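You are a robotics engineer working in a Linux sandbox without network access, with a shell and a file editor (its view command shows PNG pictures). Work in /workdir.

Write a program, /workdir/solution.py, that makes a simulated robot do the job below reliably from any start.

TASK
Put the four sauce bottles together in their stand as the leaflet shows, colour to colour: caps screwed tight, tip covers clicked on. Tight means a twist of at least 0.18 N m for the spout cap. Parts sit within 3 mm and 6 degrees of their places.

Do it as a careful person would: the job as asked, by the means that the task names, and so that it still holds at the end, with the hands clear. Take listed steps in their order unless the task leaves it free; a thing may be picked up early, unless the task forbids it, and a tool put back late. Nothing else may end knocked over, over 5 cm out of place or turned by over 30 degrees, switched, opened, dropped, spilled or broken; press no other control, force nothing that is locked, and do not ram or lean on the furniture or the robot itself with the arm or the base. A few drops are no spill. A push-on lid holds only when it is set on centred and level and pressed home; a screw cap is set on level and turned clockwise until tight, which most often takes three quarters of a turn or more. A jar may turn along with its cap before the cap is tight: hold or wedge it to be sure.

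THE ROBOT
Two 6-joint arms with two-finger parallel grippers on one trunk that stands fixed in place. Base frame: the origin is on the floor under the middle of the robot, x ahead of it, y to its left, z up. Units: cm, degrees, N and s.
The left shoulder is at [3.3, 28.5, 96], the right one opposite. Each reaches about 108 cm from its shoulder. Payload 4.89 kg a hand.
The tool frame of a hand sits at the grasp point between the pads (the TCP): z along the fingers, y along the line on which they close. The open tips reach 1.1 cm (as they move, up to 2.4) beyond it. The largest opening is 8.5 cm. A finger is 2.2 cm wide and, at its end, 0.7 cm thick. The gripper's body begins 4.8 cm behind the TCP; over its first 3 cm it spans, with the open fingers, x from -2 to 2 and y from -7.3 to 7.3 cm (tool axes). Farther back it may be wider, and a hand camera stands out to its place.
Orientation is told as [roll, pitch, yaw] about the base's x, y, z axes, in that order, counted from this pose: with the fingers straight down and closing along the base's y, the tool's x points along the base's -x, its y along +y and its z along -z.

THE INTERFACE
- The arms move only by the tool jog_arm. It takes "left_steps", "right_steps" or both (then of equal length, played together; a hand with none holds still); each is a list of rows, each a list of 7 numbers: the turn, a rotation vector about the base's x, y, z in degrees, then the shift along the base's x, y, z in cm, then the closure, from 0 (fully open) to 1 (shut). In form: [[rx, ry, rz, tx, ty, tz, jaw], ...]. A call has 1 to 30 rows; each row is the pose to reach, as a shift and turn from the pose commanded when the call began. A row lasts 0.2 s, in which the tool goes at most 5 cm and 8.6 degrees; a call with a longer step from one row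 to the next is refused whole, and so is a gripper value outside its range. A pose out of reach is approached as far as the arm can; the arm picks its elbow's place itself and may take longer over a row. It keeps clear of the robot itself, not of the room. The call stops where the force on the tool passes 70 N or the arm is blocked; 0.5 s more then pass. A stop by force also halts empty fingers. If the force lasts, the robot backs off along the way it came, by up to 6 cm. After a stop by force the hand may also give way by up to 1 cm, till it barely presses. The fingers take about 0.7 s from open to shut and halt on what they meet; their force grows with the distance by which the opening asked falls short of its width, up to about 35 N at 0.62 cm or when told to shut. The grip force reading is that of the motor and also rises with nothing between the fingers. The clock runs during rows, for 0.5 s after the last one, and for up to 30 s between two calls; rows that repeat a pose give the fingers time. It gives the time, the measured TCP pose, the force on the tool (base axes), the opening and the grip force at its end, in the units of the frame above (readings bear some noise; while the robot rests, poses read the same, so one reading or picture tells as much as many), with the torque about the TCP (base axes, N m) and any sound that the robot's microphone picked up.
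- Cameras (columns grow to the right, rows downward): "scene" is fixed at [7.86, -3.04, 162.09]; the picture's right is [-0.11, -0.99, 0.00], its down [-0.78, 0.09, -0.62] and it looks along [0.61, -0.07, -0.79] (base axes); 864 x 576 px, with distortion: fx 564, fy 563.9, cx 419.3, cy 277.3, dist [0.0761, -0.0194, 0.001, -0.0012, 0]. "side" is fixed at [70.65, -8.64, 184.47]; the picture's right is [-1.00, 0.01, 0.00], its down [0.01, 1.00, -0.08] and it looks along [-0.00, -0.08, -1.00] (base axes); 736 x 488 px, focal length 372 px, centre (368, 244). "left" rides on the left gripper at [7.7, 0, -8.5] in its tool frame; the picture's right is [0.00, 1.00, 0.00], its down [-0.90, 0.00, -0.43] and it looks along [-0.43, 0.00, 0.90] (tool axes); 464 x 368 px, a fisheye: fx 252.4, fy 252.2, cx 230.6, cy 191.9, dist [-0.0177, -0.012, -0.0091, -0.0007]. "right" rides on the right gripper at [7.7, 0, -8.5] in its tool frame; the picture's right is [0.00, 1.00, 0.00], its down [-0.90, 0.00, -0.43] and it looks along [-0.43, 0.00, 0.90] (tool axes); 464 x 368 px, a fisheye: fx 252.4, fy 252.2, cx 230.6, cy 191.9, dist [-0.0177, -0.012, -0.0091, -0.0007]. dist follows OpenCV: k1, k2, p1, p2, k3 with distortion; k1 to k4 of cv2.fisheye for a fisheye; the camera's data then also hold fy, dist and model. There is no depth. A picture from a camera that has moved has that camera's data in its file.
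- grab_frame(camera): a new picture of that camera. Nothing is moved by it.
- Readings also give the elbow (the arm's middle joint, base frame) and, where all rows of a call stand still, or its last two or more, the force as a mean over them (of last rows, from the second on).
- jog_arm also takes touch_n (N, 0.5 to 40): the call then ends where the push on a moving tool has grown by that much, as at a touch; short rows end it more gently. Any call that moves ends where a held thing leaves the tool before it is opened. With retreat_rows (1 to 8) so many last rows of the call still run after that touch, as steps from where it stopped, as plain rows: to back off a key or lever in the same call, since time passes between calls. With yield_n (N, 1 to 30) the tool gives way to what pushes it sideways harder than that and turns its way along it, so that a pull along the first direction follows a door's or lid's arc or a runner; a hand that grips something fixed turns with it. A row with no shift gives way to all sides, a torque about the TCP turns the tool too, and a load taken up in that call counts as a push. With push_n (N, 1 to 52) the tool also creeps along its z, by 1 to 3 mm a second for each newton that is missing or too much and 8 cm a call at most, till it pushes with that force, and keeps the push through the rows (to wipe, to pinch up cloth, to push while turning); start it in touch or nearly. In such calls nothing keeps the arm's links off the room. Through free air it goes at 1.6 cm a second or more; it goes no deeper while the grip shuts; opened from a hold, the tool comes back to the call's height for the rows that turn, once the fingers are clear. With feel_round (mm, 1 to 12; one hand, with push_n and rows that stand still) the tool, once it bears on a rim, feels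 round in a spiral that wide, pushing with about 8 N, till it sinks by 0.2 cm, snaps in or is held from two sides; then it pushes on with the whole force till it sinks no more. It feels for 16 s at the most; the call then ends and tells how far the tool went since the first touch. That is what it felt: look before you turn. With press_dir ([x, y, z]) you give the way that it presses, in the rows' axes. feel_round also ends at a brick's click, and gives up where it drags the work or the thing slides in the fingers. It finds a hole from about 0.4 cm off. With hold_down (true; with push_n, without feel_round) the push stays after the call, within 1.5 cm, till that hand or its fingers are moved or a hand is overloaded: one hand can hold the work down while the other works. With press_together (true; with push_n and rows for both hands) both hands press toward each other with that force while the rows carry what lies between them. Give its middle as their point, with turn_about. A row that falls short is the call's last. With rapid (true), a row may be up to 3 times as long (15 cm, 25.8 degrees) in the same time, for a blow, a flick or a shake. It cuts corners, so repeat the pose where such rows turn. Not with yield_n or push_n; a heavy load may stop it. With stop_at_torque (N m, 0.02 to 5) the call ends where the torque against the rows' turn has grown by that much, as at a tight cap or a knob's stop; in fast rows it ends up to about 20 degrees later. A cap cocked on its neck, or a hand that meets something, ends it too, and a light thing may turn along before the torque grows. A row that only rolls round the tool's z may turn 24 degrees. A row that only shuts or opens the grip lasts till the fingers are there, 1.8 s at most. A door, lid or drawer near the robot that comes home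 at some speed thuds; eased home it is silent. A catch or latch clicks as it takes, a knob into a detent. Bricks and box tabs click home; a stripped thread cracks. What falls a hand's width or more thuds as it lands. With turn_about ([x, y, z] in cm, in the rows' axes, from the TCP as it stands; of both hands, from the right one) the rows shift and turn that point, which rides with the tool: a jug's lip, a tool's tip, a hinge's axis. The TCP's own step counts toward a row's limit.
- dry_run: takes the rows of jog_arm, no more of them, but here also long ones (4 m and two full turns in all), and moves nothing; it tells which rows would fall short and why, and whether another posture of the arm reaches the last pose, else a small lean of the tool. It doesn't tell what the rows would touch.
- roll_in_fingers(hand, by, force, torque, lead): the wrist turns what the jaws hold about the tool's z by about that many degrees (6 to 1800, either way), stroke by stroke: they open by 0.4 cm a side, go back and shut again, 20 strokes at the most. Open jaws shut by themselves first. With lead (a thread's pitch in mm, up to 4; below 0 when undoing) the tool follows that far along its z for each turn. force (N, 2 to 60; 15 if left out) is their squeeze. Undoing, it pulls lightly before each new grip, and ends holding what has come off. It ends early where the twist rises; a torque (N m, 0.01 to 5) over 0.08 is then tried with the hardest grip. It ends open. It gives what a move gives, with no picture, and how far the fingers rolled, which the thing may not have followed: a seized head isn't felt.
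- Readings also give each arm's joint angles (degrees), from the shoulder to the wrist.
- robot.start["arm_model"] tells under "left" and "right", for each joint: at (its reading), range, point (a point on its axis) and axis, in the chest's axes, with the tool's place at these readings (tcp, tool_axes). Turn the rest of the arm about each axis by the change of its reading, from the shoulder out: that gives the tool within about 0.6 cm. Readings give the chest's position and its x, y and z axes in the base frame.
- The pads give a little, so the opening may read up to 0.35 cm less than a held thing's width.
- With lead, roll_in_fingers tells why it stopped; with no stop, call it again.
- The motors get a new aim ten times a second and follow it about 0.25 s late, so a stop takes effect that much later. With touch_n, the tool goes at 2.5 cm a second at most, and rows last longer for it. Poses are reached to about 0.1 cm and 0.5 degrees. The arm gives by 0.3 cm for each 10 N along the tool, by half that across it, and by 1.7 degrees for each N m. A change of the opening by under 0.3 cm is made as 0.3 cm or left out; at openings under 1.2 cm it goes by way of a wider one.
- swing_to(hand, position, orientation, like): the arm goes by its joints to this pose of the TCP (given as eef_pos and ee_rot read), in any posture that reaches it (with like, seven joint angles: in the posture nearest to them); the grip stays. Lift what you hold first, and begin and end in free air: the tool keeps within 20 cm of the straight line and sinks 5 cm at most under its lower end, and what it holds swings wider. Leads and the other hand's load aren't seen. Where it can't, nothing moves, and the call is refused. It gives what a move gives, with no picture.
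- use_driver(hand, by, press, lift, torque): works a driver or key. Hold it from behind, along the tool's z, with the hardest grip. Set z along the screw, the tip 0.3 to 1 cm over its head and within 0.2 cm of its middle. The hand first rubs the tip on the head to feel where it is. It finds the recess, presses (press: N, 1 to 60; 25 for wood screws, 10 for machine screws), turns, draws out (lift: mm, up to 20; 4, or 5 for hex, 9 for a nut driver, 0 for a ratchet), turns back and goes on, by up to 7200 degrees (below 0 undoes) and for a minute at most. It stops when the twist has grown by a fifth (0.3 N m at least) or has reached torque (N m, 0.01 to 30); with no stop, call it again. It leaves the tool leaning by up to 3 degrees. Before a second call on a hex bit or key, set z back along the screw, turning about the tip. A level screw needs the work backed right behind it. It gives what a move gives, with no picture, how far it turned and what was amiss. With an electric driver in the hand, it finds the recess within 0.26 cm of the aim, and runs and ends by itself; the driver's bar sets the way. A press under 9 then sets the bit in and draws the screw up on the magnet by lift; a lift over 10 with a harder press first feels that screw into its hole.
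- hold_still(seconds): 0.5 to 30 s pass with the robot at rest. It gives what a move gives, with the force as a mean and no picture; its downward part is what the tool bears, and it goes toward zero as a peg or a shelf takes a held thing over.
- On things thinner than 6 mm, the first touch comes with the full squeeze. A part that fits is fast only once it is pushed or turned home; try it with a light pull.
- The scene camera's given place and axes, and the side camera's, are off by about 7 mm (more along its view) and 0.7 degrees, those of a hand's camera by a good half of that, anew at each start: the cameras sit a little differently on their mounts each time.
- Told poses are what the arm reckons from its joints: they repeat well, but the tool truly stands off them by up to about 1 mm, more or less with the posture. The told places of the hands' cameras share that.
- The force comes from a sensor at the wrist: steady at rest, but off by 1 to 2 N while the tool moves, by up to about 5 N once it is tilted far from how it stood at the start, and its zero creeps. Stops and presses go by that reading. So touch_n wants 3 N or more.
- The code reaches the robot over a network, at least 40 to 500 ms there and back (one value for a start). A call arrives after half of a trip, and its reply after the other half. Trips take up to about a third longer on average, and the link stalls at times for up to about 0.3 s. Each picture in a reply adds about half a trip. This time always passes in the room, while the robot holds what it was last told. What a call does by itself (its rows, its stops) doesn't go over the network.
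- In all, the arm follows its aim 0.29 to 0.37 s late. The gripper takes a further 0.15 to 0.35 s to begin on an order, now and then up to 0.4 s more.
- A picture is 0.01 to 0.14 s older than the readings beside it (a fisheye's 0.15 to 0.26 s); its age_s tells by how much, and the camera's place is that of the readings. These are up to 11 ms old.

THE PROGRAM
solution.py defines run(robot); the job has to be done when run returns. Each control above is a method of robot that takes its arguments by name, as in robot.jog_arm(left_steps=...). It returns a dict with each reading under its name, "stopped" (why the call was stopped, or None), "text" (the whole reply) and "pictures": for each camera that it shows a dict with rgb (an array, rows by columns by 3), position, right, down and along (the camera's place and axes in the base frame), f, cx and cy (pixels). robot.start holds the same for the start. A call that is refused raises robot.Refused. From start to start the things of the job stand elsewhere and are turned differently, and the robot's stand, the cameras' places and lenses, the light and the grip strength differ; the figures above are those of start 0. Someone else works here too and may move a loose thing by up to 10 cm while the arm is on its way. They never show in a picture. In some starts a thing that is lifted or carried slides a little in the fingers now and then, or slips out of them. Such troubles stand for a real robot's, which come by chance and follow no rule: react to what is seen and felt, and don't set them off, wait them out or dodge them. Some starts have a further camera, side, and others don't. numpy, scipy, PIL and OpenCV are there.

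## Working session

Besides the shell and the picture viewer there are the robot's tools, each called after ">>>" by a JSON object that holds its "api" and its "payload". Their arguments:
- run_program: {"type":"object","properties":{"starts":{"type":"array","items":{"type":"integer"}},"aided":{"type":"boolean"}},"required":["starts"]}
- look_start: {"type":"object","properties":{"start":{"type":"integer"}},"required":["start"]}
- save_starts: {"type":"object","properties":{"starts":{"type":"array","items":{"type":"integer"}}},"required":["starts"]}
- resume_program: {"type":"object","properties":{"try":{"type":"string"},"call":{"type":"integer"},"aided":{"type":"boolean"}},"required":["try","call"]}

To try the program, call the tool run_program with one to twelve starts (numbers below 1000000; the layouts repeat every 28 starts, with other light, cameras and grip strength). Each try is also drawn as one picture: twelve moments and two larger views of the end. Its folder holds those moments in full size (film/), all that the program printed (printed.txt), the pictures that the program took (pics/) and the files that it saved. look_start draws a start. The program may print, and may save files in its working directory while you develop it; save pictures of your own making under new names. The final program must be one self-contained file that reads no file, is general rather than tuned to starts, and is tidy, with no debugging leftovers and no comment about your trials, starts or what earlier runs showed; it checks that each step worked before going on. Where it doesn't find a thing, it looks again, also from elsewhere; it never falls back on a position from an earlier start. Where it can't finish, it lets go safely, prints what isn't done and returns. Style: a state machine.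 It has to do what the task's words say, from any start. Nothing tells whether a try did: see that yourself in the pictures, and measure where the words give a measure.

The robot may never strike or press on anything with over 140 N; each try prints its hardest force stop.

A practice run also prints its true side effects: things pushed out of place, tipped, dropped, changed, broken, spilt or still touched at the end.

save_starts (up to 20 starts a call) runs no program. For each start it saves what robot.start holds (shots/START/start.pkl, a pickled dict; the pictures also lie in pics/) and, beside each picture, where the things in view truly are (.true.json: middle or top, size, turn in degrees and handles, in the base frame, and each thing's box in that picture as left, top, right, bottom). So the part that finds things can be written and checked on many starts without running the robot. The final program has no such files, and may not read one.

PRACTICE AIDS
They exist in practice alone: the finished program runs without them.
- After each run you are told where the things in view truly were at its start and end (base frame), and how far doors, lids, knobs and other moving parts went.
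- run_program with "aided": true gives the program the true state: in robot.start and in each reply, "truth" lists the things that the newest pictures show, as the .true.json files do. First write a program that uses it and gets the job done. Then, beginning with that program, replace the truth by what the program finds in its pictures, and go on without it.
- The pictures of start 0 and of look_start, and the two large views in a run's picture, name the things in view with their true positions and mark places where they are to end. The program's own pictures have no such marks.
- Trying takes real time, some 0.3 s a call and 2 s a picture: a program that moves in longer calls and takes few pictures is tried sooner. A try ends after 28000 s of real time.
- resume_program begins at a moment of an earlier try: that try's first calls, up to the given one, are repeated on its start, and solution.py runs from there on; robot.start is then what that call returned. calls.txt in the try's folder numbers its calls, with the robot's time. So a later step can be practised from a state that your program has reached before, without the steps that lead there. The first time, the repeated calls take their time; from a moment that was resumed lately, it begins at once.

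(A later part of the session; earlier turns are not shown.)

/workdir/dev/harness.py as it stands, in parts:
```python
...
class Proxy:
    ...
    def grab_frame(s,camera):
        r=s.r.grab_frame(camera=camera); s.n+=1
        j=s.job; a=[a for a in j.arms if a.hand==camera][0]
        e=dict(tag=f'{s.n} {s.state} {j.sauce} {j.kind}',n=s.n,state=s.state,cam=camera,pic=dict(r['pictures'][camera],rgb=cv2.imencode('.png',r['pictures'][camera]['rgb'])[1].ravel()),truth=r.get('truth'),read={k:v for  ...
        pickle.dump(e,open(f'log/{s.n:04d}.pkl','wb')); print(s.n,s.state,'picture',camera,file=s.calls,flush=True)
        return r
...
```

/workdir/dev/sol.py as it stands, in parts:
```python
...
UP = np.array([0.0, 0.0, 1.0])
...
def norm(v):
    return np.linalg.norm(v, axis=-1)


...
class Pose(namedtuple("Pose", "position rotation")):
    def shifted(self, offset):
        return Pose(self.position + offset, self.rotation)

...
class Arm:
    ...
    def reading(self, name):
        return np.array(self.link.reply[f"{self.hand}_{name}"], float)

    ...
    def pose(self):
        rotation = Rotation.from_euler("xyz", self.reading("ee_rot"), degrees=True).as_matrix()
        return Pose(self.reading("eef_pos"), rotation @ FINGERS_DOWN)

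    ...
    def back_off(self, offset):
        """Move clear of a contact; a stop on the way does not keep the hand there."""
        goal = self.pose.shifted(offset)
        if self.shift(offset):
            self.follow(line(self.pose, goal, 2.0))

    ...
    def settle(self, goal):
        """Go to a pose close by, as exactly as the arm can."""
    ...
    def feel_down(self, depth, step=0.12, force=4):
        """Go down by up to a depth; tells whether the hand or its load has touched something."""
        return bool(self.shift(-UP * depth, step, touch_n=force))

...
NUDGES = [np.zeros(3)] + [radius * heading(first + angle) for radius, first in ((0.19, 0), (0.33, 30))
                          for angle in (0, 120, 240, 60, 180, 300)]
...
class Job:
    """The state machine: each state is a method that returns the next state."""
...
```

```bash
cd /workdir/dev; cat src/7_plan*; cat pics.py full.py; ls ../runs/062_start101 ../runs/062_start101/pics | head -20; sed -n 1,5p ../runs/062_start101/calls.txt
```

```text
# --------------------------------------------------------------------------- planning grasps

# A way to take a part: the most that it is good for, the height of the pads over the part's base, the width
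# there, the opening to come with, how far the tips reach past that point, and by how much they close askew of
# straight across. With holds that stop short of the point, the fingers feel their way further down.
# The uses are "fit", "raise" (stand it up on a free spot) and "move" (lay it down where it is easier to take).
Hold = namedtuple("Hold", "use height width opening depth skew", defaults=[0])
HOLDS = {kind: [Hold(*hold) for hold in holds] for kind, holds in {
    "bottle": [("fit", 12.4, 3.4, 5.5, 0.7), ("raise", 9.3, 5.0, 7.4, 1.2), ("raise", 9.3, 5.0, 6.2, 1.2),
               ("move", 6.0, 5.0, 6.6, 0.9), ("move", 2.5, 5.0, 6.6, 0.9)],
    "seal": [("fit", 0.25, 0.75, 1.6, 0.25), ("fit", 0.25, 0.75, 1.8, -0.1), ("raise", 0.25, 0.7, 1.8, -0.1),
             ("move", 0.25, 4.4, 5.6, -0.1), ("raise", 0.25, 0.5, 2.0, -1.3, 90)],
    "valve": [("fit", 1.55, 1.2, 3.0, 0.42), ("raise", 0.72, 3.5, 4.8, 0.5), ("move", 0.72, 3.5, 4.1, 0.3),
              ("move", 0.72, 3.3, 4.2, 0.6, 50), ("move", 0.6, 3.1, 4.0, 0.8, 90)],
    "cap": [("fit", 1.5, 4.5, 5.7, 0.9), ("move", 1.1, 4.8, 6.2, 0.9, 26), ("move", 4.1, 2.2, 3.6, 0.6),
            ("move", 4.1, 2.2, 3.8, 0.6, 40)],
    "cover": [("fit", 0.95, 1.32, 2.7, 0.58), ("move", 0.9, 1.8, 3.0, 0.5, 90), ("move", 0.9, 1.32, 2.0, 0.4),
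              ("move", 0.9, 1.9, 3.2, 0.5, 25), ("move", 0.9, 2.1, 3.3, 0.5, 55), ("move", 0.9, 2.1, 3.2, 0.5, 72),
              ("move", 0.9, 2.1, 3.2, 0.5, 40), ("move", 0.9, 1.8, 2.8, -0.3, 90), ("move", 0.9, 1.3, 2.2, -0.3)],
}.items()}
RIGHTS_ITSELF = {"bottle": 0, "seal": 50, "valve": 50, "cap": 25, "cover": 0}  # from this tilt, when let go
MOST_LEAN, GROUND_GAP, THING_GAP = 55.0, 0.1, 0.15
# Where the held part hovers for the last look: how far over the top of what it goes on, and how far beside it.
HOVER = {"bottle": (1.5, 0.0), "seal": (4.0, 3.0), "valve": (4.0, 2.5), "cap": (4.5, 2.7), "cover": (2.2, 4.0)}
CAP_BACKDROP, LABEL_BACKDROP = (4.2, 14.0), (8.7, 0.0)
# How a seal is tilted to go on, and its way: how far past the neck, and how far the finger tips are over the rim.
SEAL_DIP, SEAL_PATH = 12.0, ((0.55, 3.0), (0.55, 0.15), (-0.25, 0.15))
TOPS = {"bottle": 3.8, "seal": 13.0, "valve": 13.0, "cap": 14.3, "cover": 17.25}  # over the cup's floor

Grasp = namedtuple("Grasp", "arm hold pose approach leeway held purpose cost")
Drop = namedtuple("Drop", "pose part")


def tidied(part):
    """The part with a tilt that is within the noise of a plain one set to that."""
    for tilt in (0, 90, 180):
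        if abs(part.tilt - tilt) < LEAST_TILT:
            return part.moved(part.middle, sin(radians(tilt)) * unit(part.axis * FLAT) + cos(radians(tilt)) * UP)
    return part


def orientations(part, hold, level):
    """Tool orientations whose pads fit a hold; level is a direction to count from for an upright part."""
    first = unit(np.cross(part.axis, UP)) if abs(part.axis[2]) < 0.999 else level
    if hold.skew:
        angles = {hold.skew, 180 - hold.skew, 180 + hold.skew, 360 - hold.skew}
        closings = [turn(UP * angle) @ first for angle in angles]
    else:
        closings = [turn(part.axis * angle) @ first for angle in range(0, 360, 15)]
    for closing in closings:
        if abs(closing[2]) < 0.52:
            for pitch in span(60, 7.5):
                forward = turn(closing * pitch) @ unit(closing * closing[2] - UP)
                yield np.array([np.cross(closing, forward), closing, forward]).T


def grip_pose(part, hold, rotation, side, room, skip):
    """The pose with a hold's point between the pads and the fingers clear of all else; None if there is none."""
    point = part.point(hold.height) + rotation[:, 1] * side * SEAL_OFFSET
    tip = reach_of_tips(hold.width)
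    fingers = np.vstack([hand_balls(round(hold.width + 0.3, 1)), hand_balls(hold.opening)])
    fingers = fingers[fingers[:, 2] > -4]
    in_line = rotation[:, 2] @ part.axis < -0.997
    aside, rise = grid(span(0 if in_line else 0.8, 0.2), np.arange(0, 0.9, 0.08)).T[..., None]
    positions = point - rotation[:, 2] * (tip - hold.depth) + aside * rotation[:, 0] + rise * UP
    off_middle, _, along = ((point - positions) @ rotation).T
    usable = (np.abs(off_middle) <= 0.85) & (tip - along >= min(0.6 * hold.depth, 0.33, hold.depth - 0.1))
    positions = positions[usable][np.argsort((np.abs(off_middle) + 2 * rise[:, 0])[usable])]
    points = positions[:, None] + fingers[:, :3] @ rotation.T
    obstacles = [(room.to_ground, GROUND_GAP)] + [(part.distance, GROUND_GAP)] * (part.kind != "seal")
    for distance, gap in obstacles + [(partial(room.to_things, skip=skip), THING_GAP)]:
        free = (distance(points) - fingers[:, 3]).min(1) >= gap
        if not free.any():
            return None
        positions, points = positions[free], points[free]
    return Pose(positions[0], rotation)


def leeway_under(pose, hold, room, skip):
    """How far fingers that feel their way can go down from a pose and still shut on nothing but the part."""
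    openings = np.linspace(hold.width, hold.opening, 4).round(1)
    fingers = placed(np.vstack([hand_balls(opening) for opening in openings]), *pose)
    depths = np.arange(0, 0.41 if hold.use == "fit" else 0.71, 0.05)
    points = fingers[:, :3] - UP * depths[:, None, None]
    free = (np.minimum(room.to_ground(points), room.to_things(points, skip)) - fingers[:, 3]).min(1)
    return depths[np.minimum.accumulate(free) > -0.02].max(initial=0)


def centred(held, hold, side):
    """A part in the tool frame, as the closing pads have lined it up."""
    axis = held.axis if hold.skew else unit(held.axis * [1, 0, 1])
    point = held.point(hold.height) * [1, 0, 1] - [0, side * SEAL_OFFSET, 0]
    return held.moved(point + axis * (held.shape.height / 2 - hold.height), axis)


def strain(joints):
    """A cost for joints near the ends of their ranges."""
    spare = np.minimum(joints - JOINT_RANGE[:, 0], JOINT_RANGE[:, 1] - joints)
    return np.maximum(1 - spare / 12, 0).sum() * 1.5 + abs(joints[5]) / 200


def upright(rotation, held):
    """The nearest tool orientation in which a held part's axis points up."""
    return turn(swing(rotation @ held.axis, UP)) @ rotation


def hover_over(held, rotation, seat, shun=CAP_BACKDROP):
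    """The pose from which the camera sees both a held part and its seat.

    The line of sight past a cover keeps off a circle (radius, height) round the seat that has its colour.
    """
    over, beside = HOVER[held.kind]
    height = TOPS[held.kind] + over + held.shape.height / 2
    away, sight = -unit(rotation[:, 0] * FLAT), rotation @ (held.middle - CAMERA_PLACE)
    if held.kind == "cover":
        beside = max(beside, shun[0] + (height - shun[1]) * (sight @ away) / min(sight[2], -1))
    middle = at_height(seat.middle, CUP_FLOOR + height) + away * beside * (rotation[2, 0] > -0.3)
    return Pose(middle - rotation @ held.middle, rotation)


def over_cover(rotation, cover):
    """The pose in which the shut finger tips, pointing straight down, touch a fitted cover."""
    return Pose(cover.top + UP * reach_of_tips(0.0), plumb(rotation))


def hook_poses(seal, rotation, seat):
    """Poses that dip the free side of a held seal behind the bottle's rim, and then draw it against the neck."""
    free_side = unit(rotation @ (seal.middle * [0, 1, 0]) * FLAT)
    rotation = turn(np.cross(UP, free_side) * SEAL_DIP) @ rotation
    tips = placed(hand_balls(HOLDS["seal"][0].width), 0, rotation)[:, 2].min()
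    hooked = Pose(at_height(seat.middle - rotation @ seal.middle, CUP_FLOOR + BOTTLE_HEIGHT - tips), rotation)
    return [hooked.shifted(free_side * ahead + UP * over) for ahead, over in SEAL_PATH]


def plan_fitting(arm, held, sauce):
    """The orientation in which a held part goes into its seat best; None if there is none."""
    room, options = arm.room, []
    seat = room.seat(held.kind, sauce)
    for yaw in range(0, 360, 15):
        rotation = upright(aim(room.stand.yaw + yaw), held)
        final, hover = Pose(seat.middle - rotation @ held.middle, rotation), hover_over(held, rotation, seat)
        poses = [final, hover]
        if held.kind == "cover":
            poses += [hover_over(held, rotation, seat, LABEL_BACKDROP), over_cover(rotation, seat).shifted(UP * 3)]
        if held.kind == "seal":
            poses += hook_poses(held, rotation, seat)
        joints = [arm.joints(pose) for pose in poses]
        if all(entry is not None for entry in joints):
            off_front = angle_between((rotation[:, 0] - 2 * rotation[:, 2]) * FLAT, -room.stand.v)
            options.append((max(map(strain, joints)) + off_front / 60, yaw, final, hover))
    width = HOLDS[held.kind][0].opening
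    for _, _, final, hover in sorted(options):
        if (arm.clearance([final, hover], width, skip=room.stack(sauce)).min() > 0.4
                and arm.clearance([hover], width, held).min() > 0.8):
            return final.rotation
    return None


def free_spots(room, part):
    """Places with much room round them that the right hand reaches from straight above, the best first."""
    spots = table_map(room, TABLE_TOP)[::5, ::5]
    spots[..., 2] = room.floor_under(spots)
    free = np.minimum(room.to_things(spots + UP, [part]), room.to_steps(spots) + 1.5)
    free = np.minimum(free, room.inside_table(spots) - 1.5)
    reach = norm((spots - ARM_BASE["right"]) * FLAT)
    score = np.minimum(free, 8) + 3 - norm((spots - part.middle) * FLAT) / 40 - np.maximum(reach - 74, 0) / 8
    return peaks(score * (free > part.shape.radius + 2.2) * (reach > 48) * (reach < 86), spots, 0, 5)[:8]


def plan_drop(arm, held, hold, rotation, part, sauce, follow_up):
    """Where and how to set down a part that is held in an orientation; None if there is no good way.

    With follow_up it must be possible to take the part from there and get on with it.
    """
    for spot in free_spots(arm.room, part):
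        options = []
        for yaw in range(0, 360, 20):
            turned = turn(UP * yaw) @ rotation
            pose = Pose(spot - turned @ held.middle, turned)
            body = placed(np.vstack([hand_balls(hold.opening), hand_balls(round(hold.width, 1)), held.balls()]), *pose)
            pose = pose.shifted(UP * (spot[2] + GROUND_GAP - (body[:, 2] - body[:, 3]).min()))
            joints = arm.joints(pose)
            if joints is not None:
                top_end = (turned @ held.axis) * FLAT
                options.append((strain(joints) - top_end @ unit(ARM_BASE["right"] - spot), yaw, pose))
        tried = 0
        for _, _, pose in sorted(options):
            things, ground = arm.clearance([pose, pose.shifted(UP * APPROACH)], hold.opening, held, [part]).min(1)
            if things < 1.0 or ground < 0:
                continue
            lying = held.carried(*pose)
            if lying.tilt <= RIGHTS_ITSELF[part.kind] + 1:
                lying = lying.moved(lying.point(0) + UP * lying.shape.height / 2, UP)
            lying = lying.resting_on(spot[2])
            if not follow_up or plan_grasp([arm if arm.hand == "right" else arm.other], lying, sauce, part):
                return Drop(pose, lying)
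            tried += 1
            if tried == 3:
                break
    return None


def drop_rotation(grasp_rotation, held, purpose):
    """The orientation, apart from its yaw, in which a held part is set down."""
    if purpose != "raise":
        return grasp_rotation
    rotation = upright(FINGERS_DOWN, held)
    excess = max(angle_between(rotation[:, 2], -UP) - MOST_LEAN, 0)
    return turn(unit(np.cross(rotation[:, 2], -UP)) * excess) @ rotation


def purposes(part, hold, rotation):
    """What a grasp can be used for, with a cost for each."""
    slant, firm = angle_between(rotation[:, 2], -part.axis), hold.use != "move"
    if part.kind == "seal" and firm and (part.tilt < 60 if hold.skew else slant > 30):
        return  # only a seal on edge offers its faces, and a finger enters the ring only from about straight ahead
    if part.kind == "seal" and hold.use == "fit" and part.tilt > 1:
        return
    if hold.use == "fit" and slant <= {"cover": MOST_LEAN, "seal": 4}.get(part.kind, 1):
        yield "fit", (slant / 40) ** 2 + (1.5 if rotation[:, 0] @ part.axis < -0.2 else 0)
    if firm and slant <= MOST_LEAN + RIGHTS_ITSELF[part.kind]:
        lever = abs(hold.height - BULK[part.kind])
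        yield "raise", 6 + lever + (min(slant, MOST_LEAN) / 40) ** 2 + max(slant - MOST_LEAN, 0) / 12
    elif firm and part.tilt > 150 and slant < MOST_LEAN + 100:
        yield "raise", 6 + slant / 20
    if part.tilt > 10 or not firm:
        yield "move", 20


def plan_grasp(arms, part, sauce, instead_of=None):
    """The best way to take a part; None if there is none.

    instead_of is the part's present self when this looks ahead to a place where it is to be laid.
    """
    room, skip, part = arms[0].room, [part, instead_of], tidied(part)
    options = []
    for rank, hold in enumerate(HOLDS[part.kind]):
        sides = (1, -1) if part.kind == "seal" and hold.use != "move" and not hold.skew else (0,)
        for rotation in orientations(part, hold, room.table.v):
            cost = 2 * rank + (angle_between(rotation[:, 2], -UP) / 40) ** 2 + 6 * abs(rotation[2, 1])
            if part.kind == "seal" and hold.use == "fit":
                cost += 3 * abs(rotation[:, 1] @ room.table.u)
            for (purpose, extra), arm, side in product(purposes(part, hold, rotation), arms, sides):
                if purpose != "move" or not instead_of:
                    total = cost + extra + (2 if arm.hand == "left" else 0)
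                    options.append((total, len(options), arm, hold, rotation, side, purpose))
    best = None
    for cost, _, arm, hold, rotation, side, purpose in sorted(options):
        if best and cost >= best.cost:
            break
        if arm.joints(Pose(part.point(hold.height) - rotation[:, 2] * 1.5, rotation)) is None:
            continue
        pose = grip_pose(part, hold, rotation, side, room, skip)
        if pose is None:
            continue
        approach = pose.shifted(APPROACH * unit(UP - rotation[:, 2]))
        things, ground = arm.clearance(line(approach, pose, 1.2) + [approach], hold.opening, skip=skip).min(1)
        if things < THING_GAP or ground < 0.05:
            continue
        cost += 3 * max(1.2 - things, 0) + max(strain(arm.joints(entry)) for entry in (pose, approach))
        cost += abs(arm.joints(approach) - arm.stance.joints).max() / 150
        off_middle, _, along = (part.point(hold.height) - pose.position) @ rotation
        cost, leeway = cost + abs(off_middle), 0.0
        if hold.depth < 0:
            leeway = leeway_under(pose, hold, room, skip)
            depth = reach_of_tips(hold.width) - along - leeway * rotation[2, 2]
            cost += 0 if hold.skew else 20 * max(0.25 - depth, 0)  # a round side needs pads past its middle
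        for failed in room.failed_grasps:
            distance, angle = failed.pose.gap(pose)
            cost += (distance < 4) * (3 * (failed.hold == hold) + 2 * (failed.arm is arm)) / (1 if angle < 25 else 3)
        if best and cost >= best.cost:
            continue
        held = centred(part.relative_to(*pose), hold, side)
        if purpose == "fit":
            possible = plan_fitting(arm, held, sauce) is not None
        else:
            possible = plan_drop(arm, held, hold, drop_rotation(rotation, held, purpose), instead_of or skip[0], sauce,
                                 follow_up=purpose == "move")
        if possible:
            best = Grasp(arm, hold, pose, approach, leeway, held, purpose, cost)
    return best


# The hand that holds a bottle comes from the front, leaning over its camera; the other twists the cap from above.
BODY_HEIGHT, BODY_OPENING, BODY_GRIP, STROKE = 79.8, 5.8, 4.6, 60.0
Teamwork = namedtuple("Teamwork", "holder body before twister skirt above")


def plan_tightening(arms, sauce):
    """How one hand can hold a bottle while the other twists its cap; None if they cannot."""
    room, hold = arms[0].room, HOLDS["cap"][0]
    cap, stack, overreach = room.seat("cap", sauce), room.stack(sauce), reach_of_tips(hold.width) - hold.depth
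    bottles = [part for part in room.parts if part.kind == "bottle"]  # their cups keep them clear of the fingers
    for holder, twister in (arms, arms[::-1]):
        for lean, depth in product((62, 68, 56), (1.2, 1.5)):
            rotation = aim(room.stand.yaw + 90, lean, room.stand.yaw + 90)
            body = Pose(at_height(cap.middle, BODY_HEIGHT) - room.stand.v * depth, rotation)
            before = body.shifted(-7 * rotation[:, 2])
            if holder.clearance(line(before, body, 1.5) + [before], BODY_OPENING, skip=stack + bottles).min() < 0.1:
                continue
            outward, options = azimuth_of(cap.middle - ARM_BASE[twister.hand]), []
            for slant, off, flip in product(range(0, 41, 5), range(0, 360, 15), (0, 180)):
                rotation = aim(outward + off + flip, slant, outward + off)
                skirt = Pose(cap.point(hold.height) - rotation[:, 2] * overreach, rotation)
                poses = [skirt.turned(-UP * angle, cap.middle) for angle in np.linspace(0, STROKE + 15, 6)]
                poses += [pose.shifted(UP * 6) for pose in poses[::5]]
                joints = [twister.joints(pose) for pose in poses]
                if all(entry is not None for entry in joints) and np.abs(np.diff(joints[:6], axis=0)).max() < 40:
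                    options.append((slant / 15 + max(map(strain, joints)), len(options), poses))
            holding = holder.balls(body, BODY_OPENING)
            for _, _, poses in sorted(options):
                if twister.clearance(poses, hold.opening, skip=stack, other=holding).min() > 0.2:
                    return Teamwork(holder, body, before, twister, poses[0], poses[6])
    return None
"pics.py run lo hi [scale cols]: contact sheet of a pure run's pictures"
from m import *
run=sys.argv[1]; lo,hi=int(sys.argv[2]),int(sys.argv[3]); sc=float(sys.argv[4]) if len(sys.argv)>4 else .7; cols=int(sys.argv[5]) if len(sys.argv)>5 else 10
ims=[]
for f in sorted(glob.glob(rundir(run)+'/pics/*.png')):
    n=int(os.path.basename(f).split('_')[0])
    if lo<=n<=hi:
        im=cv2.resize(cv2.imread(f)[80:300,130:330,::-1],None,fx=sc,fy=sc,interpolation=cv2.INTER_AREA if sc<1 else cv2.INTER_CUBIC); cv2.putText(im,str(n),(3,12),0,.45,(255,0,255),1); ims.append(im)
save(ims,cols); print(len(ims))
"full.py RUN scale cols n...: whole pictures of a pure run"
from m import *
R=sys.argv[1]; sc=float(sys.argv[2]); ims=[]
for n in sys.argv[4:]:
    if ':' in n: R,n=n.split(':')
    im=cv2.resize(pure_pic(R,int(n))['rgb'],None,fx=sc,fy=sc,interpolation=cv2.INTER_CUBIC); cv2.putText(im,R+' '+n,(5,14),0,0.45,(0,255,0),1); ims.append(im)
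save(ims,int(sys.argv[3]))
../runs/062_start101:
calls.txt
film
film.png
pics
printed.txt
solution.py

../runs/062_start101/pics:
000_left.json
000_left.png
000_right.json
000_right.png
000_scene.json
000_scene.png
000_side.json
000_side.png
006_left.json
006_left.png
009_left.json
1 2.1 s jog_arm
2 4.5 s jog_arm
3 7.7 s jog_arm
4 10.4 s jog_arm
5 10.6 s grab_frame
```

```bash
cd /workdir/dev; for r in 062_start101 062_start104; do echo $r; grep grab_frame ../runs/$r/calls.txt | awk '{printf "%s(%s) ", $1,$2}'; echo; ls ../runs/$r/pics | grep png | tr '\n' ' ' | sed 's/.png//g;s/_right/r/g;s/_left/l/g'; echo; done
```

```text
062_start101
5(10.6) 7(13.1) 9(15.8) 14(30.1) 16(32.6) 18(35.3) 20(37.9) 22(57.6) 24(59.9) 29(70.8) 36(83.7) 40(96.8) 42(98.6) 48(112.7) 56(127.1) 61(142.6) 63(144.4) 68(156.1) 75(169.2) 77(171.8) 79(173.7) 84(184.0) 91(197.1) 93(202.8) 95(207.5) 106(234.9) 108(239.0) 112(256.6) 115(264.8) 117(269.0) 123(283.3) 135(303.9) 137(310.0) 140(317.3) 142(320.1) 149(335.8) 160(354.9) 162(361.1) 165(368.4) 167(371.2) 177(390.4) 179(394.6) 181(401.6) 184(409.8) 187(421.0) 200(455.6) 203(463.8) 205(468.9) 211(483.1) 223(504.1) 225(509.3) 228(516.7) 230(523.5) 243(554.9) 246(563.2) 248(567.5) 253(579.6) 266(601.9) 268(606.3) 270(608.2) 276(621.6) 284(634.2) 286(638.8) 288(640.9) 293(653.3) 301(666.2) 303(670.5) 305(672.5) 313(689.1) 321(701.9) 323(705.5) 325(707.5) 330(719.2) 338(731.8) 340(736.5) 343(744.8) 356(783.3) 358(785.5) 364(799.8) 398(880.2) 401(887.3) 403(891.2) 416(922.0) 418(924.2) 426(939.9) 460(1019.3) 463(1027.4) 465(1031.2) 471(1044.6) 528(1130.9) 530(1135.1) 532(1138.3) 535(1145.7) 537(1149.8) 544(1170.5) 546(1173.0) 548(1175.9) 553(1189.1) 555(1191.7) 557(1194.6) 559(1197.2) 561(1201.1) 564(1207.7) 566(1210.6) 571(1222.6) 604(1300.5) 606(1305.8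) 609(1314.8) 611(1319.9) 624(1348.5) 627(1355.1) 631(1368.0) 644(1402.8) 647(1410.2) 649(1412.7) 651(1417.7) 654(1425.8) 657(1432.4) 659(1435.2) 664(1448.0) 666(1450.3) 668(1452.5) 670(1454.9) 672(1457.2) 674(1459.7) 676(1462.0) 678(1464.3) 680(1466.6) 682(1468.9) 691(1489.1) 694(1496.5) 696(1499.2) 703(1519.4) 705(1521.8) 707(1524.0) 709(1526.3) 711(1528.8) 713(1531.0) 715(1533.4) 717(1535.7) 719(1538.0) 721(1540.3) 731(1563.0) 734(1569.6) 736(1571.7) 744(1588.3) 746(1590.6) 748(1592.8) 750(1595.1) 752(1597.3) 754(1599.7) 756(1601.9) 758(1604.2) 760(1606.4) 762(1608.7) 771(1627.8) 774(1635.2) 776(1637.5) 783(1655.6) 785(1657.9) 787(1660.2) 789(1662.5) 791(1664.7) 793(1667.0) 795(1669.3) 797(1671.6) 799(1673.9) 801(1676.2) 810(1697.1) 813(1703.8) 815(1706.2) 822(1723.5) 824(1725.8) 826(1728.3) 828(1730.6) 830(1732.9) 832(1735.2) 834(1737.4) 836(1739.7) 838(1741.9) 840(1744.4) 849(1766.4) 852(1773.0) 854(1777.2) 861(1793.5) 863(1795.8) 865(1798.0) 867(1800.3) 869(1802.5) 871(1804.8) 873(1807.0) 875(1809.3) 877(1811.5) 879(1813.8) 888(1835.4) 891(1842.8) 893(1848.8) 900(1872.0) 902(1874.3) 904(1876.5) 906(1878.9) 908(1881.2) 910(1883.5) 912(1885.7) 914(1888.1) 916(1890.4) 918(1892.7) 928(1919.6) 931(1926.2) 933(1935.3) 939(1956.0) 941(1958.3) 943(1960.5) 945(1962.8) 947(1965.1) 949(1967.4) 951(1969.8) 953(1972.1) 955(1974.3) 957(1976.6) 966(2000.5) 969(2007.8) 971(2014.5) 977(2033.8) 979(2036.1) 981(2038.4) 983(2040.7) 985(2042.9) 987(2045.2) 989(2047.5) 991(2049.8) 993(2052.0) 995(2054.3) 1004(2077.8) 1007(2084.4) 1010(2097.0) 1018(2117.7) 1020(2120.0) 1022(2122.3) 1024(2124.6) 1026(2126.8) 1028(2129.2) 1030(2131.4) 1032(2133.7) 1034(2136.1) 1036(2138.3) 1049(2172.5) 1065(2212.4) 1088(2266.4) 1104(2306.1) 1106(2310.1) 1112(2326.6) 1114(2328.3) 1127(2354.8) 1130(2361.7) 1132(2363.6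) 1146(2396.3) 1148(2400.9) 1154(2416.6) 1156(2418.6) 1171(2447.5) 1173(2452.5) 1175(2457.4) 1182(2472.5) 1184(2474.6) 1197(2502.6) 
000l 000r 000_scene 000_side 006l 009l 011l 018r 020r 023r 025r 028r 030r 037r 045r 051l 053l 061l 070l 077r 079r 085r 094r 096r 098r 1003r 1005r 1007r 1009r 1011r 1013r 1015r 1017r 1019r 1021r 1030r 1033r 1035r 1042r 1044r 1046r 1048r 104r 1050r 1052r 1054r 1056r 1058r 1060r 1069r 1072r 1075r 1083r 1085r 1087r 1089r 1091r 1094r 1096r 1098r 1100r 1102r 1115l 1131l 113r 1155l 115r 1171r 1173r 1179r 1181r 118r 1194r 1198r 1200r 1214r 1216r 1222r 1224r 1239r 1241r 1243r 1250r 1252r 1266r 131l 133l 138r 142r 144r 151r 164r 167r 170r 172r 180r 192r 194r 198r 200r 211r 213r 215r 219r 222r 237r 240r 242r 249r 261r 264r 267r 269r 283r 286r 289r 294r 308r 310r 312r 318r 327r 329r 331r 336r 345r 347r 349r 357r 366r 368r 370r 375r 383r 385r 389r 403r 405r 411r 447r 450r 452r 466r 468r 476r 512r 515r 517r 523r 582r 584r 586r 589r 591r 598l 600l 602l 607r 610r 612r 614r 616r 619r 621r 626r 660r 662r 665r 667r 681r 684r 688r 702r 705r 707r 709r 712r 715r 717r 722r 724r 726r 728r 730r 732r 734r 736r 738r 740r 750r 753r 755r 762r 764r 766r 768r 770r 772r 774r 776r 778r 780r 791r 794r 796r 804r 806r 808r 810r 812r 814r 816r 818r 820r 822r 831r 834r 837r 844r 846r 848r 850r 852r 854r 856r 858r 860r 862r 871r 874r 876r 883r 886r 888r 890r 892r 894r 896r 898r 900r 902r 911r 914r 916r 923r 925r 927r 929r 931r 933r 935r 937r 939r 941r 951r 954r 956r 963r 965r 967r 969r 971r 973r 975r 977r 979r 981r 992r 995r 997r 
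062_start104
5(10.9) 7(13.5) 9(16.3) 14(30.6) 16(33.2) 18(36.0) 20(38.6) 23(59.6) 25(61.5) 31(73.8) 38(87.2) 40(89.7) 42(92.2) 47(103.9) 53(115.7) 58(133.6) 60(135.4) 65(147.2) 72(160.4) 77(177.0) 79(178.8) 87(194.6) 95(208.6) 97(214.4) 99(219.0) 105(232.6) 118(254.7) 120(258.8) 122(263.5) 128(277.9) 141(300.2) 143(304.5) 145(309.2) 159(342.6) 161(346.6) 167(365.3) 170(373.6) 172(377.8) 183(404.9) 185(409.0) 191(432.7) 193(437.7) 196(445.5) 203(462.6) 215(483.1) 217(490.7) 220(498.2) 222(503.7) 232(533.1) 235(541.3) 238(553.3) 251(590.4) 254(597.8) 256(603.1) 263(621.1) 276(643.4) 278(647.9) 280(649.9) 286(663.5) 293(675.2) 295(681.1) 297(683.4) 303(697.8) 311(710.9) 313(715.1) 315(717.1) 320(729.1) 328(742.2) 330(746.9) 332(749.2) 343(774.3) 345(776.3) 350(788.5) 358(801.9) 360(805.6) 362(811.0) 375(840.3) 377(842.7) 382(854.9) 414(932.5) 417(939.9) 420(946.8) 432(974.4) 434(976.7) 442(992.3) 475(1069.9) 478(1077.5) 480(1082.3) 490(1108.0) 492(1111.2) 496(1123.2) 498(1125.6) 500(1128.6) 505(1141.8) 507(1144.4) 509(1147.2) 511(1149.8) 513(1154.4) 515(1156.5) 517(1158.5) 519(1163.6) 521(1165.7) 523(1167.7) 527(1177.9) 530(1186.2) 532(1189.8) 546(1223.3) 549(1230.8) 551(1233.4) 557(1248.8) 600(1343.2) 604(1355.7) 606(1358.1) 608(1360.9) 613(1374.4) 615(1377.0) 617(1379.6) 619(1382.2) 621(1385.9) 623(1388.0) 625(1390.0) 627(1394.1) 629(1396.2) 631(1398.2) 638(1418.4) 640(1420.8) 642(1423.8) 647(1436.7) 649(1439.3) 651(1442.1) 653(1444.7) 657(1456.5) 659(1458.8) 661(1461.6) 666(1475.6) 668(1478.2) 670(1481.0) 672(1483.6) 674(1488.5) 676(1490.6) 678(1492.6) 680(1497.9) 682(1500.0) 684(1502.1) 691(1522.0) 693(1524.4) 695(1527.4) 700(1540.5) 702(1543.1) 704(1545.9) 706(1548.5) 708(1553.3) 710(1555.4) 712(1557.4) 714(1563.0) 716(1565.0) 718(1567.2) 725(1586.2) 727(1588.8) 729(1591.8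) 734(1605.8) 736(1608.4) 738(1611.2) 740(1613.8) 742(1618.5) 744(1620.6) 746(1622.6) 748(1627.7) 750(1629.8) 752(1631.8) 759(1652.6) 761(1655.1) 763(1658.1) 768(1670.9) 770(1673.7) 772(1676.7) 774(1679.2) 778(1691.0) 780(1693.4) 782(1696.2) 787(1710.1) 789(1712.7) 791(1715.5) 793(1718.0) 795(1723.1) 797(1725.1) 799(1727.1) 801(1732.5) 803(1734.5) 805(1736.5) 814(1759.5) 831(1800.5) 854(1852.3) 873(1894.6) 876(1902.8) 884(1922.7) 886(1924.7) 899(1951.7) 902(1959.7) 904(1962.5) 917(1994.3) 919(1998.5) 927(2017.8) 929(2019.9) 942(2047.7) 945(2054.2) 947(2059.1) 953(2075.3) 955(2077.4) 968(2105.2) 
000l 000r 000_scene 000_side 006l 009l 011l 018r 020r 023r 025r 029r 031r 039r 048r 050r 052r 060r 067r 074l 076l 083l 091l 098r 1008r 100r 1011r 1013r 1019r 1021r 1034r 110r 119r 121r 124r 131r 145r 148r 150r 157r 171r 173r 176r 192l 194l 201r 204r 206r 219l 221l 228r 230r 233r 241r 254r 256r 259r 261r 272r 276r 279r 293r 297r 299r 306r 320r 322r 324r 331r 338r 340r 342r 348r 357r 359r 361r 366r 375r 377r 379r 390r 393r 398r 406r 408r 410r 424r 426r 431r 465r 468r 471r 484r 486r 494r 529r 532r 534r 544r 546r 551l 553l 555l 560r 562r 564r 566r 568r 570r 572r 574r 576r 578r 582r 586r 588r 602r 605r 607r 614r 658r 662l 664l 666l 671r 673r 675r 677r 680r 682r 684r 686r 688r 690r 697l 699l 701l 706r 708r 710r 712r 716l 719l 721l 726r 728r 730r 732r 734r 736r 738r 740r 742r 744r 751l 753l 755l 761r 763r 765r 767r 769r 771r 773r 775r 777r 779r 786l 788l 790l 795r 797r 799r 801r 803r 806r 808r 810r 812r 814r 821l 823l 825l 830r 832r 834r 836r 840l 842l 844l 850r 852r 854r 856r 858r 860r 862r 864r 866r 868r 877l 895l 918l 937r 941r 949r 951r 964r 967r 969r 982r 984r 993r 995r 
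```

```bash
cd /workdir/dev; ./py full.py 062_start101 1.0 3 515 517 523 582 584 586; cp ../tmp/a.png ../tmp/b1.png; ./py full.py 062_start104 1.0 3 532 534 544 546 551 560; cp ../tmp/a.png ../tmp/b2.png; sed -n 463,532p ../runs/062_start101/calls.txt | awk '{printf "%s(%s)%s ", $1,$2,substr($4,1,1)}'; echo; sed -n 476,492p ../runs/062_start104/calls.txt | awk '{printf "%s(%s)%s ", $1,$2,substr($4,1,1)}'
```

```text
463(1027.4)g 464(1031.1)j 465(1031.2)g 466(1033.6)j 467(1036.4)j 468(1038.8)j 469(1040.4)j 470(1044.5)j 471(1044.6)g 472(1046.2)j 473(1047.8)j 474(1049.8)j 475(1050.9)j 476(1052.1)j 477(1053.2)j 478(1055.3)j 479(1056.4)j 480(1057.6)j 481(1058.8)j 482(1060.5)j 483(1061.7)j 484(1062.9)j 485(1065.2)j 486(1066.3)j 487(1067.5)j 488(1068.7)j 489(1071.2)j 490(1072.4)j 491(1073.5)j 492(1076.2)j 493(1077.4)j 494(1078.6)j 495(1079.8)j 496(1082.3)j 497(1083.5)j 498(1084.6)j 499(1087.2)j 500(1088.3)j 501(1089.5)j 502(1090.6)j 503(1093.4)j 504(1094.6)j 505(1095.8)j 506(1097.0)j 507(1099.4)j 508(1100.6)j 509(1101.8)j 510(1103.0)j 511(1105.6)j 512(1106.8)j 513(1107.9)j 514(1109.1)j 515(1111.7)j 516(1112.8)j 517(1114.1)j 518(1115.3)j 519(1117.9)j 520(1119.1)j 521(1120.4)j 522(1121.8)j 523(1124.0)j 524(1125.4)j 525(1127.2)j 526(1128.8)j 527(1130.8)j 528(1130.9)g 529(1135.0)j 530(1135.1)g 531(1138.2)j 532(1138.3)g 
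476(1075.2)j 477(1077.4)j 478(1077.5)g 479(1082.2)j 480(1082.3)g 481(1085.8)j 482(1088.2)j 483(1089.7)j 484(1096.6)j 485(1100.3)j 486(1101.7)j 487(1103.4)j 488(1105.0)j 489(1107.8)j 490(1108.0)g 491(1111.0)j 492(1111.2)g 
```

View /workdir/tmp/b1.png

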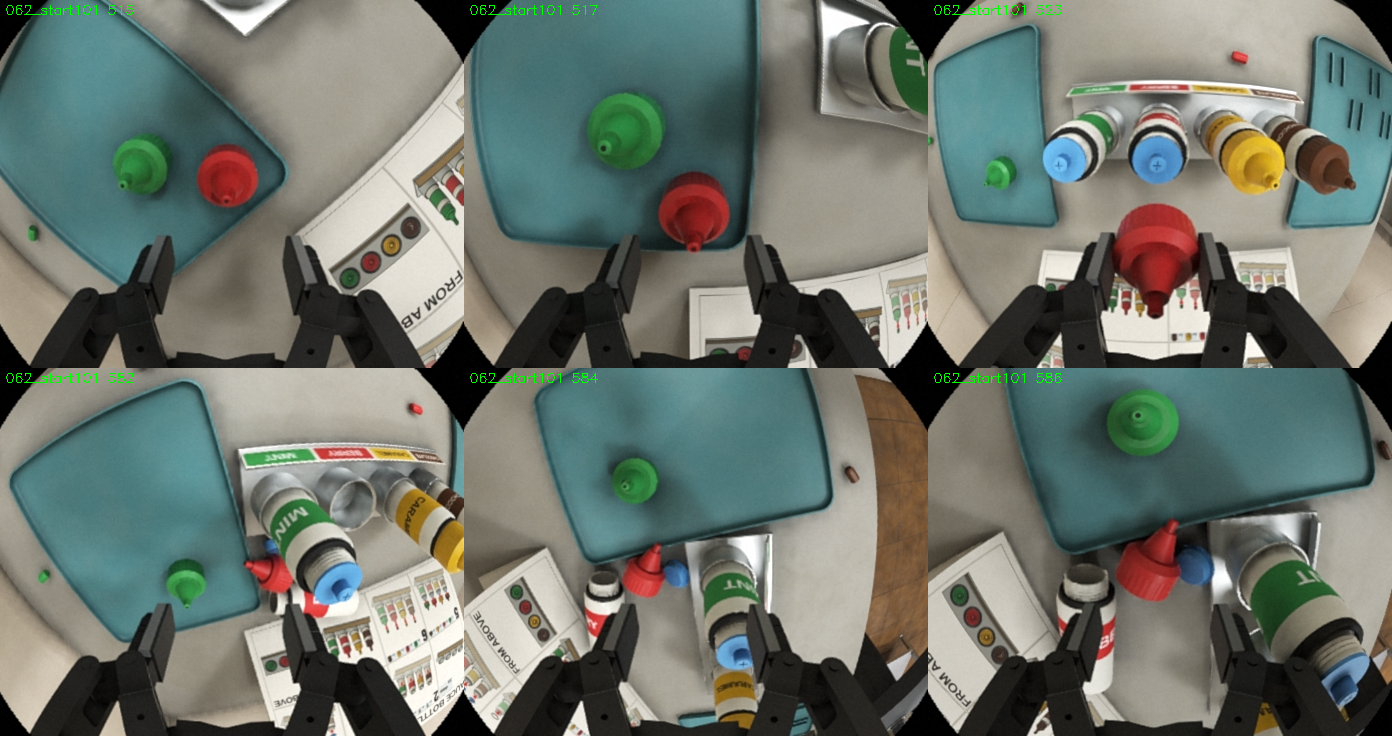

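View /workdir/tmp/b2.png

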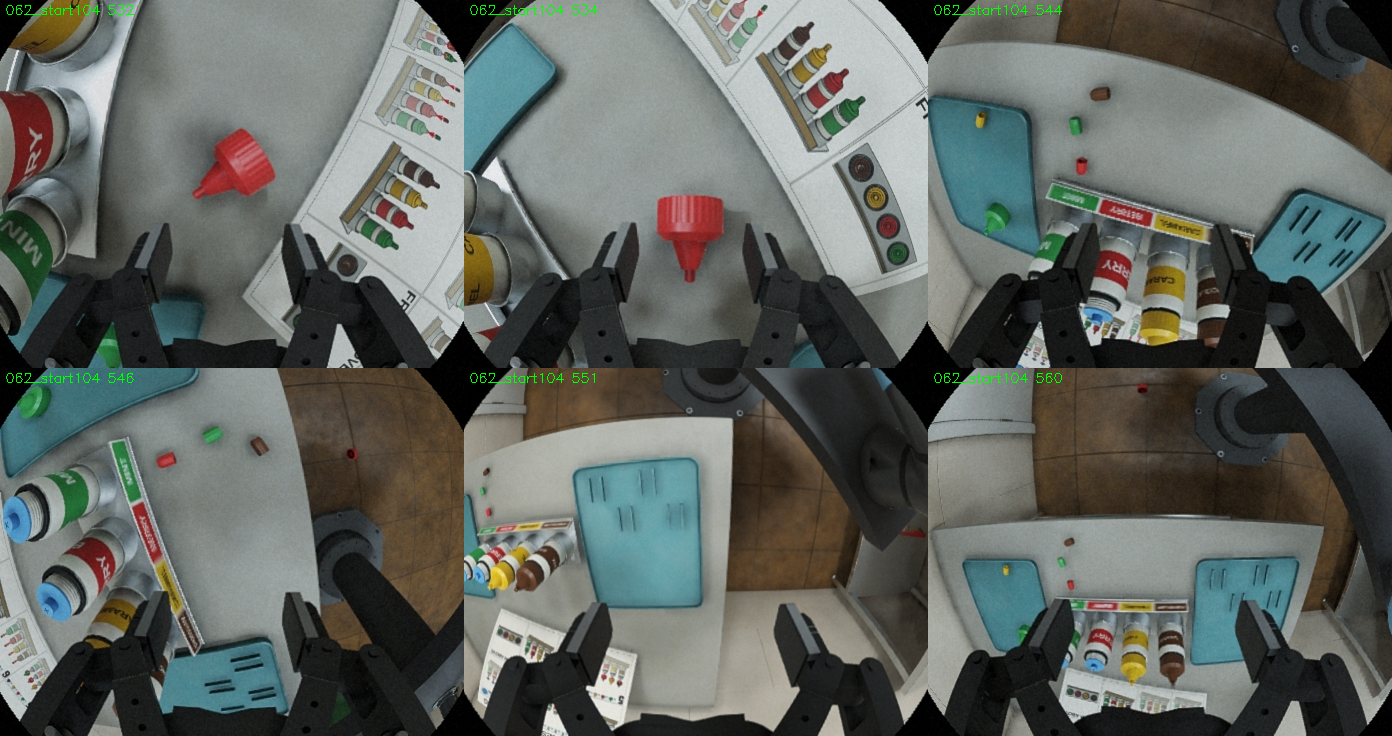

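```bash
cd /workdir/dev; cat use.sh; cat mkjob.py; cat harness.py 2>/dev/null | head -120; grep -n "SEATS" -A6 src/2_parts* | head -60; for r in 056_start92 057_start98; do cat ../runs/$r/printed.txt; done; sed -n 364,372p ../runs/062_start101/calls.txt;  sed -n 426,434p ../runs/062_start101/calls.txt
```

```text
#!/bin/bash
# use.sh 'keyword arguments of harness.run'
cd /workdir; dev/build.sh
cat > solution.py <<F
import sys; sys.path.insert(0,'/workdir/dev')
import harness
def run(robot): harness.run(robot,$1)
F
"mkjob.py run call kind sauces_done: job pickle for resuming a pure run"
from m import *
from sol import *
import copyreg
copyreg.pickle(S.Shape,lambda x:(eval,("__import__('sol').SHAPES[%r]"%min(S.SHAPES,key=lambda k:abs(S.SHAPES[k].height-x.height)),)))
run,call,kind,n=sys.argv[1],int(sys.argv[2]),sys.argv[3],int(sys.argv[4])
r=pure_room(run); K=list(SEATS)
for k in K[:K.index(kind)+1]:
    for s in r.order[:n if k==kind else 4]:
        r.fitted[k,s]=r.seat(k,s); r.loose.remove([p for p in r.loose if (p.kind,p.colour)==(k,colour_of(k,s))][0])
os.makedirs(rundir(run)+'/log',exist_ok=True)
pickle.dump(dict(room=r,tight=set(SAUCES) if kind=='cover' else set(),arms=[(pure_lens(run,h),6.0) for h in HANDS]),open(rundir(run)+f'/log/job{call:04d}.pkl','wb'))
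print([str(p) for p in r.loose])
"""Development wrapper: logs calls, pictures and truth, saves the job at each step for resuming."""
import sys, os, pickle, time, traceback, glob
sys.path.insert(0,'/workdir/dev')
import numpy as np
import sol as S
np.set_printoptions(precision=2,suppress=True,linewidth=200)
import copyreg, cv2
copyreg.pickle(S.Shape,lambda x:(eval,("__import__('sol').SHAPES[%r]"%min(S.SHAPES,key=lambda k:abs(S.SHAPES[k].height-x.height)),)))
copyreg.pickle(S.Arm,lambda a:(str,(a.hand,)))
class Proxy:
    def __init__(s,r,n=0):
        s.r=r; s.start=r.start; s.Refused=r.Refused; s.n=n; s.calls=open('trace.txt','w'); s.job=None; s.state=''; s.last=r.start; s.k=0; s.t0=time.time()
        os.makedirs('log',exist_ok=True)
    def jog_arm(s,**kw):
        s.k+=1
        if s.k>s.most or time.time()-s.t0>s.secs: raise Stop
        kw=s.inject(kw)
        L=s.r.jog_arm(**kw); s.n+=1; s.last=L
        h='left' if 'left_steps' in kw else 'right'; rows=kw[h+'_steps']
        ex=[l for l in L['text'].split('\n') if l.startswith('heard')]
        print(s.n,s.state,h[0],len(rows),np.round(rows[-1],2),{k:(np.round(v,2) if k=='turn_about' else v) for k,v in kw.items() if 'steps' not in k},'->',L[h+'_eef_pos'],L[h+'_ee_rot'],'F',L[h+'_wrist_force'],'T',L[h+'_wrist_torque'],'w',L[h+'_opening'],L['stopped'] or '',ex or '','t',L['t'],file=s.calls,flush=True)
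        if (ex and 'snap' not in ex[0]) or 'held thing' in str(L['stopped']) and s.state not in('push_seal','let_go'): print('   ',s.n,s.state,ex,str(L['stopped'])[:60])
        return L
    def inject(s,kw):
        "test of the recoveries: let go of the load on the way"
        j=s.job; h='left' if 'left_steps' in kw else 'right'; rows=kw[h+'_steps']; a=[a for a in j.arms if a.hand==h][0]
        first=s.before=='pick_up'; s.before=s.state
        if not(first and a.held and s.state in('bring','set_aside') and len(rows)>=8 and len(kw)==1 and s.drop.get(j.kind,0)>0 and j.setbacks[j.step]<1): return kw
        s.drop[j.kind]-=1; n=int(s.rng.integers(2,min(len(rows)-2,9))); c=max(0,1-(a.width+0.9)/8.53); out=rows[:n]
        if j.kind=='bottle':
            out=rows[:min(n,6)]; w=a.pose.rotation[:,0]*s.rng.choice([-1,1])
            out+=[list(map(float,S.turn_vector(S.turn(w*7*k)@S.turn(out[-1][:3]))))+out[-1][3:] for k in range(1,8)]; out+=[out[-1][:6]+[0.0]]*5
        else: out+=[r[:6]+[c] for r in rows[n:n+2]]; out+=[out[-1]]*3
        out+=[out[-1][:6]+[1.0]]*5; print('    injected drop',s.n+1,j.kind)
        return {h+'_steps':out}
    def grab_frame(s,camera):
        r=s.r.grab_frame(camera=camera); s.n+=1
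        j=s.job; a=[a for a in j.arms if a.hand==camera][0]
        e=dict(tag=f'{s.n} {s.state} {j.sauce} {j.kind}',n=s.n,state=s.state,cam=camera,pic=dict(r['pictures'][camera],rgb=cv2.imencode('.png',r['pictures'][camera]['rgb'])[1].ravel()),truth=r.get('truth'),read={k:v for k,v in s.last.items() if k not in('pictures','text','truth')},kind=j.kind,sauce=j.sauce,part=j.part,held=a.held,room=j.room,mount=None if a.lens is None else (a.lens.mount,a.lens.white,a.lens.offset))
        pickle.dump(e,open(f'log/{s.n:04d}.pkl','wb')); print(s.n,s.state,'picture',camera,file=s.calls,flush=True)
        return r
STATES='survey review next_step find_part search pick_up set_aside bring set_on let_go hook_on level_seal push_seal run_down click_on check_fit hold_bottle tighten recover finish give_up'.split()
class Stop(Exception): pass
def run(robot,resume=None,until=None,limit=None,verbose=True,most=1800,secs=4000,only=None,drop={},hook=None):
    P=Proxy(robot); P.drop=dict(drop); P.before=''; P.rng=np.random.default_rng(int(abs(robot.start['right_eef_pos'][0])*100)); P.most=most; P.secs=secs; job=S.Job(P); P.job=job
    if resume:
        d=pickle.load(open(glob.glob(f'/workdir/runs/{resume[0]}*/log/job{resume[1]:04d}.pkl')[0],'rb')); P.n=resume[1]
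        job.room.__dict__.update(d['room'].__dict__); job.tight=d['tight']
        for a,(lens,op) in zip(job.arms,d['arms']): a.lens=lens; a.opening=op
    if hook: exec(hook,dict(job=job,room=job.room,S=S,np=np))
    def wrap(name):
        f=getattr(S.Job,name)
        def g():
            P.state=name
            if name=='next_step':
                pickle.dump(dict(room=job.room,tight=job.tight,arms=[(a.lens,a.opening) for a in job.arms]),open(f'log/job{P.n:04d}.pkl','wb'))
            n=P.n; r=f(job)
            if name=='next_step':
                if verbose: print(f'[{P.n}] {job.sauce} {job.kind} t={P.last["t"]}',flush=True)
                if until and job.kind==until: raise Stop
            if name=='find_part' and job.grasp and verbose and r and r.__name__=='pick_up':
                g=job.grasp; print('   ',n,job.part.middle,'tilt %.0f az %.0f'%(job.part.tilt,S.azimuth_of(job.part.axis)),g.arm.hand,g.purpose,S.HOLDS[job.kind].index(g.hold),'lean %.0f'%g.pose.lean)
            if name=='survey' and only:
                def hard(x):
                    G=[S.plan_grasp(job.arms,p,x) for p in job.room.loose if p.colour==x and p.kind in('cap','cover')]
                    return max(g.cost if g else 99 for g in G)
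                job.abandoned=set(sorted(S.SAUCES,key=hard)[:4-only])
            if name=='search': print('   ',n,'search')
            if limit and sum(job.setbacks.values())>=limit: raise Stop
            return r
        g.__name__=name; setattr(job,name,g)
    for n in [n for n in dir(S.Job) if n in STATES or n in getattr(S,'MORE',())]: wrap(n)
    if resume: job.survey=job.next_step
    try: job.run()
    except Stop: print('stopped by harness')
    except Exception: traceback.print_exc(file=sys.stdout)
    print('calls',P.n,'t',P.last['t'],'cpu %.0f'%time.process_time(),'setbacks',sum(job.setbacks.values()))
45:SEATS = {"bottle": 0.0, "seal": 11.2, "valve": 12.35, "cap": 11.7, "cover": 16.3}  # bases over the cup's floor
46-
47-TABLE_TOP, TABLE_DEPTH = 72.0, 76.0
48-TRAY_FLOOR, TRAY_RIM, RIB_TOP, RIB_HALF = 72.6, 73.5, 73.4, (1.4, 2.8)
49-RIM_INSET, RIM_HALF_WIDTH = 0.35, 0.5
50-STAND_HALF, CUP_FLOOR, CUP_RIM, CUP_RADIUS = (14.4, 5.0), 73.0, 76.8, 2.9
51-CUPS = np.array([[u, 0.7, 0.0] for u in (-10.65, -3.55, 3.55, 10.65)])
--
169:        return Part(kind, colour_of(kind, sauce), foot + UP * (SEATS[kind] + SHAPES[kind].height / 2))
170-
171-    def over_cup(self, part, sauce, within=1.5):
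172-        return bool(norm((part.middle - self.cup(sauce)) * FLAT) < within)
173-
174-    def stack(self, sauce):
175-        return [part for (_, name), part in self.fitted.items() if name == sauce]
Setback in set_on: the red cap does not go into its seat.
The brown cap is tight at 0.38 N m.
The yellow cap is tight at 0.36 N m.
The red cap is tight at 0.33 N m.
The green cap is tight at 0.34 N m.
All four bottles are put together.
Setback in set_on: the yellow cap does not go into its seat.
The brown cap is tight at 0.35 N m.
The yellow cap is tight at 0.36 N m.
The red cap is tight at 0.33 N m.
The green cap is tight at 0.38 N m.
All four bottles are put together.
364 799.8 s grab_frame
365 801.4 s jog_arm
366 802.6 s jog_arm
367 804.2 s jog_arm
368 807.1 s jog_arm
369 810.5 s jog_arm
370 812.7 s jog_arm
371 813.9 s jog_arm
372 818.7 s jog_arm
426 939.9 s grab_frame
427 941.5 s jog_arm
428 942.7 s jog_arm
429 944.3 s jog_arm
430 947.2 s jog_arm
431 950.6 s jog_arm
432 952.8 s jog_arm
433 953.9 s jog_arm
434 958.7 s jog_arm
```

```bash
cd /workdir; cat > solution.py <<'F'
import sys; sys.path.insert(0,'/workdir/dev')
import numpy as np, harness
import sol as S
from sol import *
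def run(robot):
    job=S.Job(robot); arm=job.arms[0]; arm.opening=0.0
    print(robot.start['text'])
    p=arm.pose; home=p.shifted(-UP*1.9)
    def show(tag):
        print(tag,np.round(arm.pose.position-home.position,2),arm.reading('ee_rot'),'F',arm.reading('wrist_force'),'T',arm.reading('wrist_torque'),arm.width,job.link.reply['stopped'],job.link.reply['t'],job.link.sounds); job.link.sounds.clear()
    def truth():
        r=robot.grab_frame(camera='right')
        for t in r.get('truth') or []:
            m=t.get('middle')
            if m is not None and np.linalg.norm((np.array(m)-home.position)[:2])<3.5: print('     ',t)
    show('start'); truth()
    for i,nudge in enumerate(NUDGES):
        arm.settle(home.shifted(nudge+UP*1.9)); show(f'{i} above')
        arm.feel_down(2.25,step=0.12); show(f'{i} down ')
        if i in (0,1,3,5,8,12): truth()
        arm.back_off(UP*0.5); show(f'{i} back ')
    arm.back_off(UP*3); show('lifted'); truth()
F
```

```text
(no output)
```

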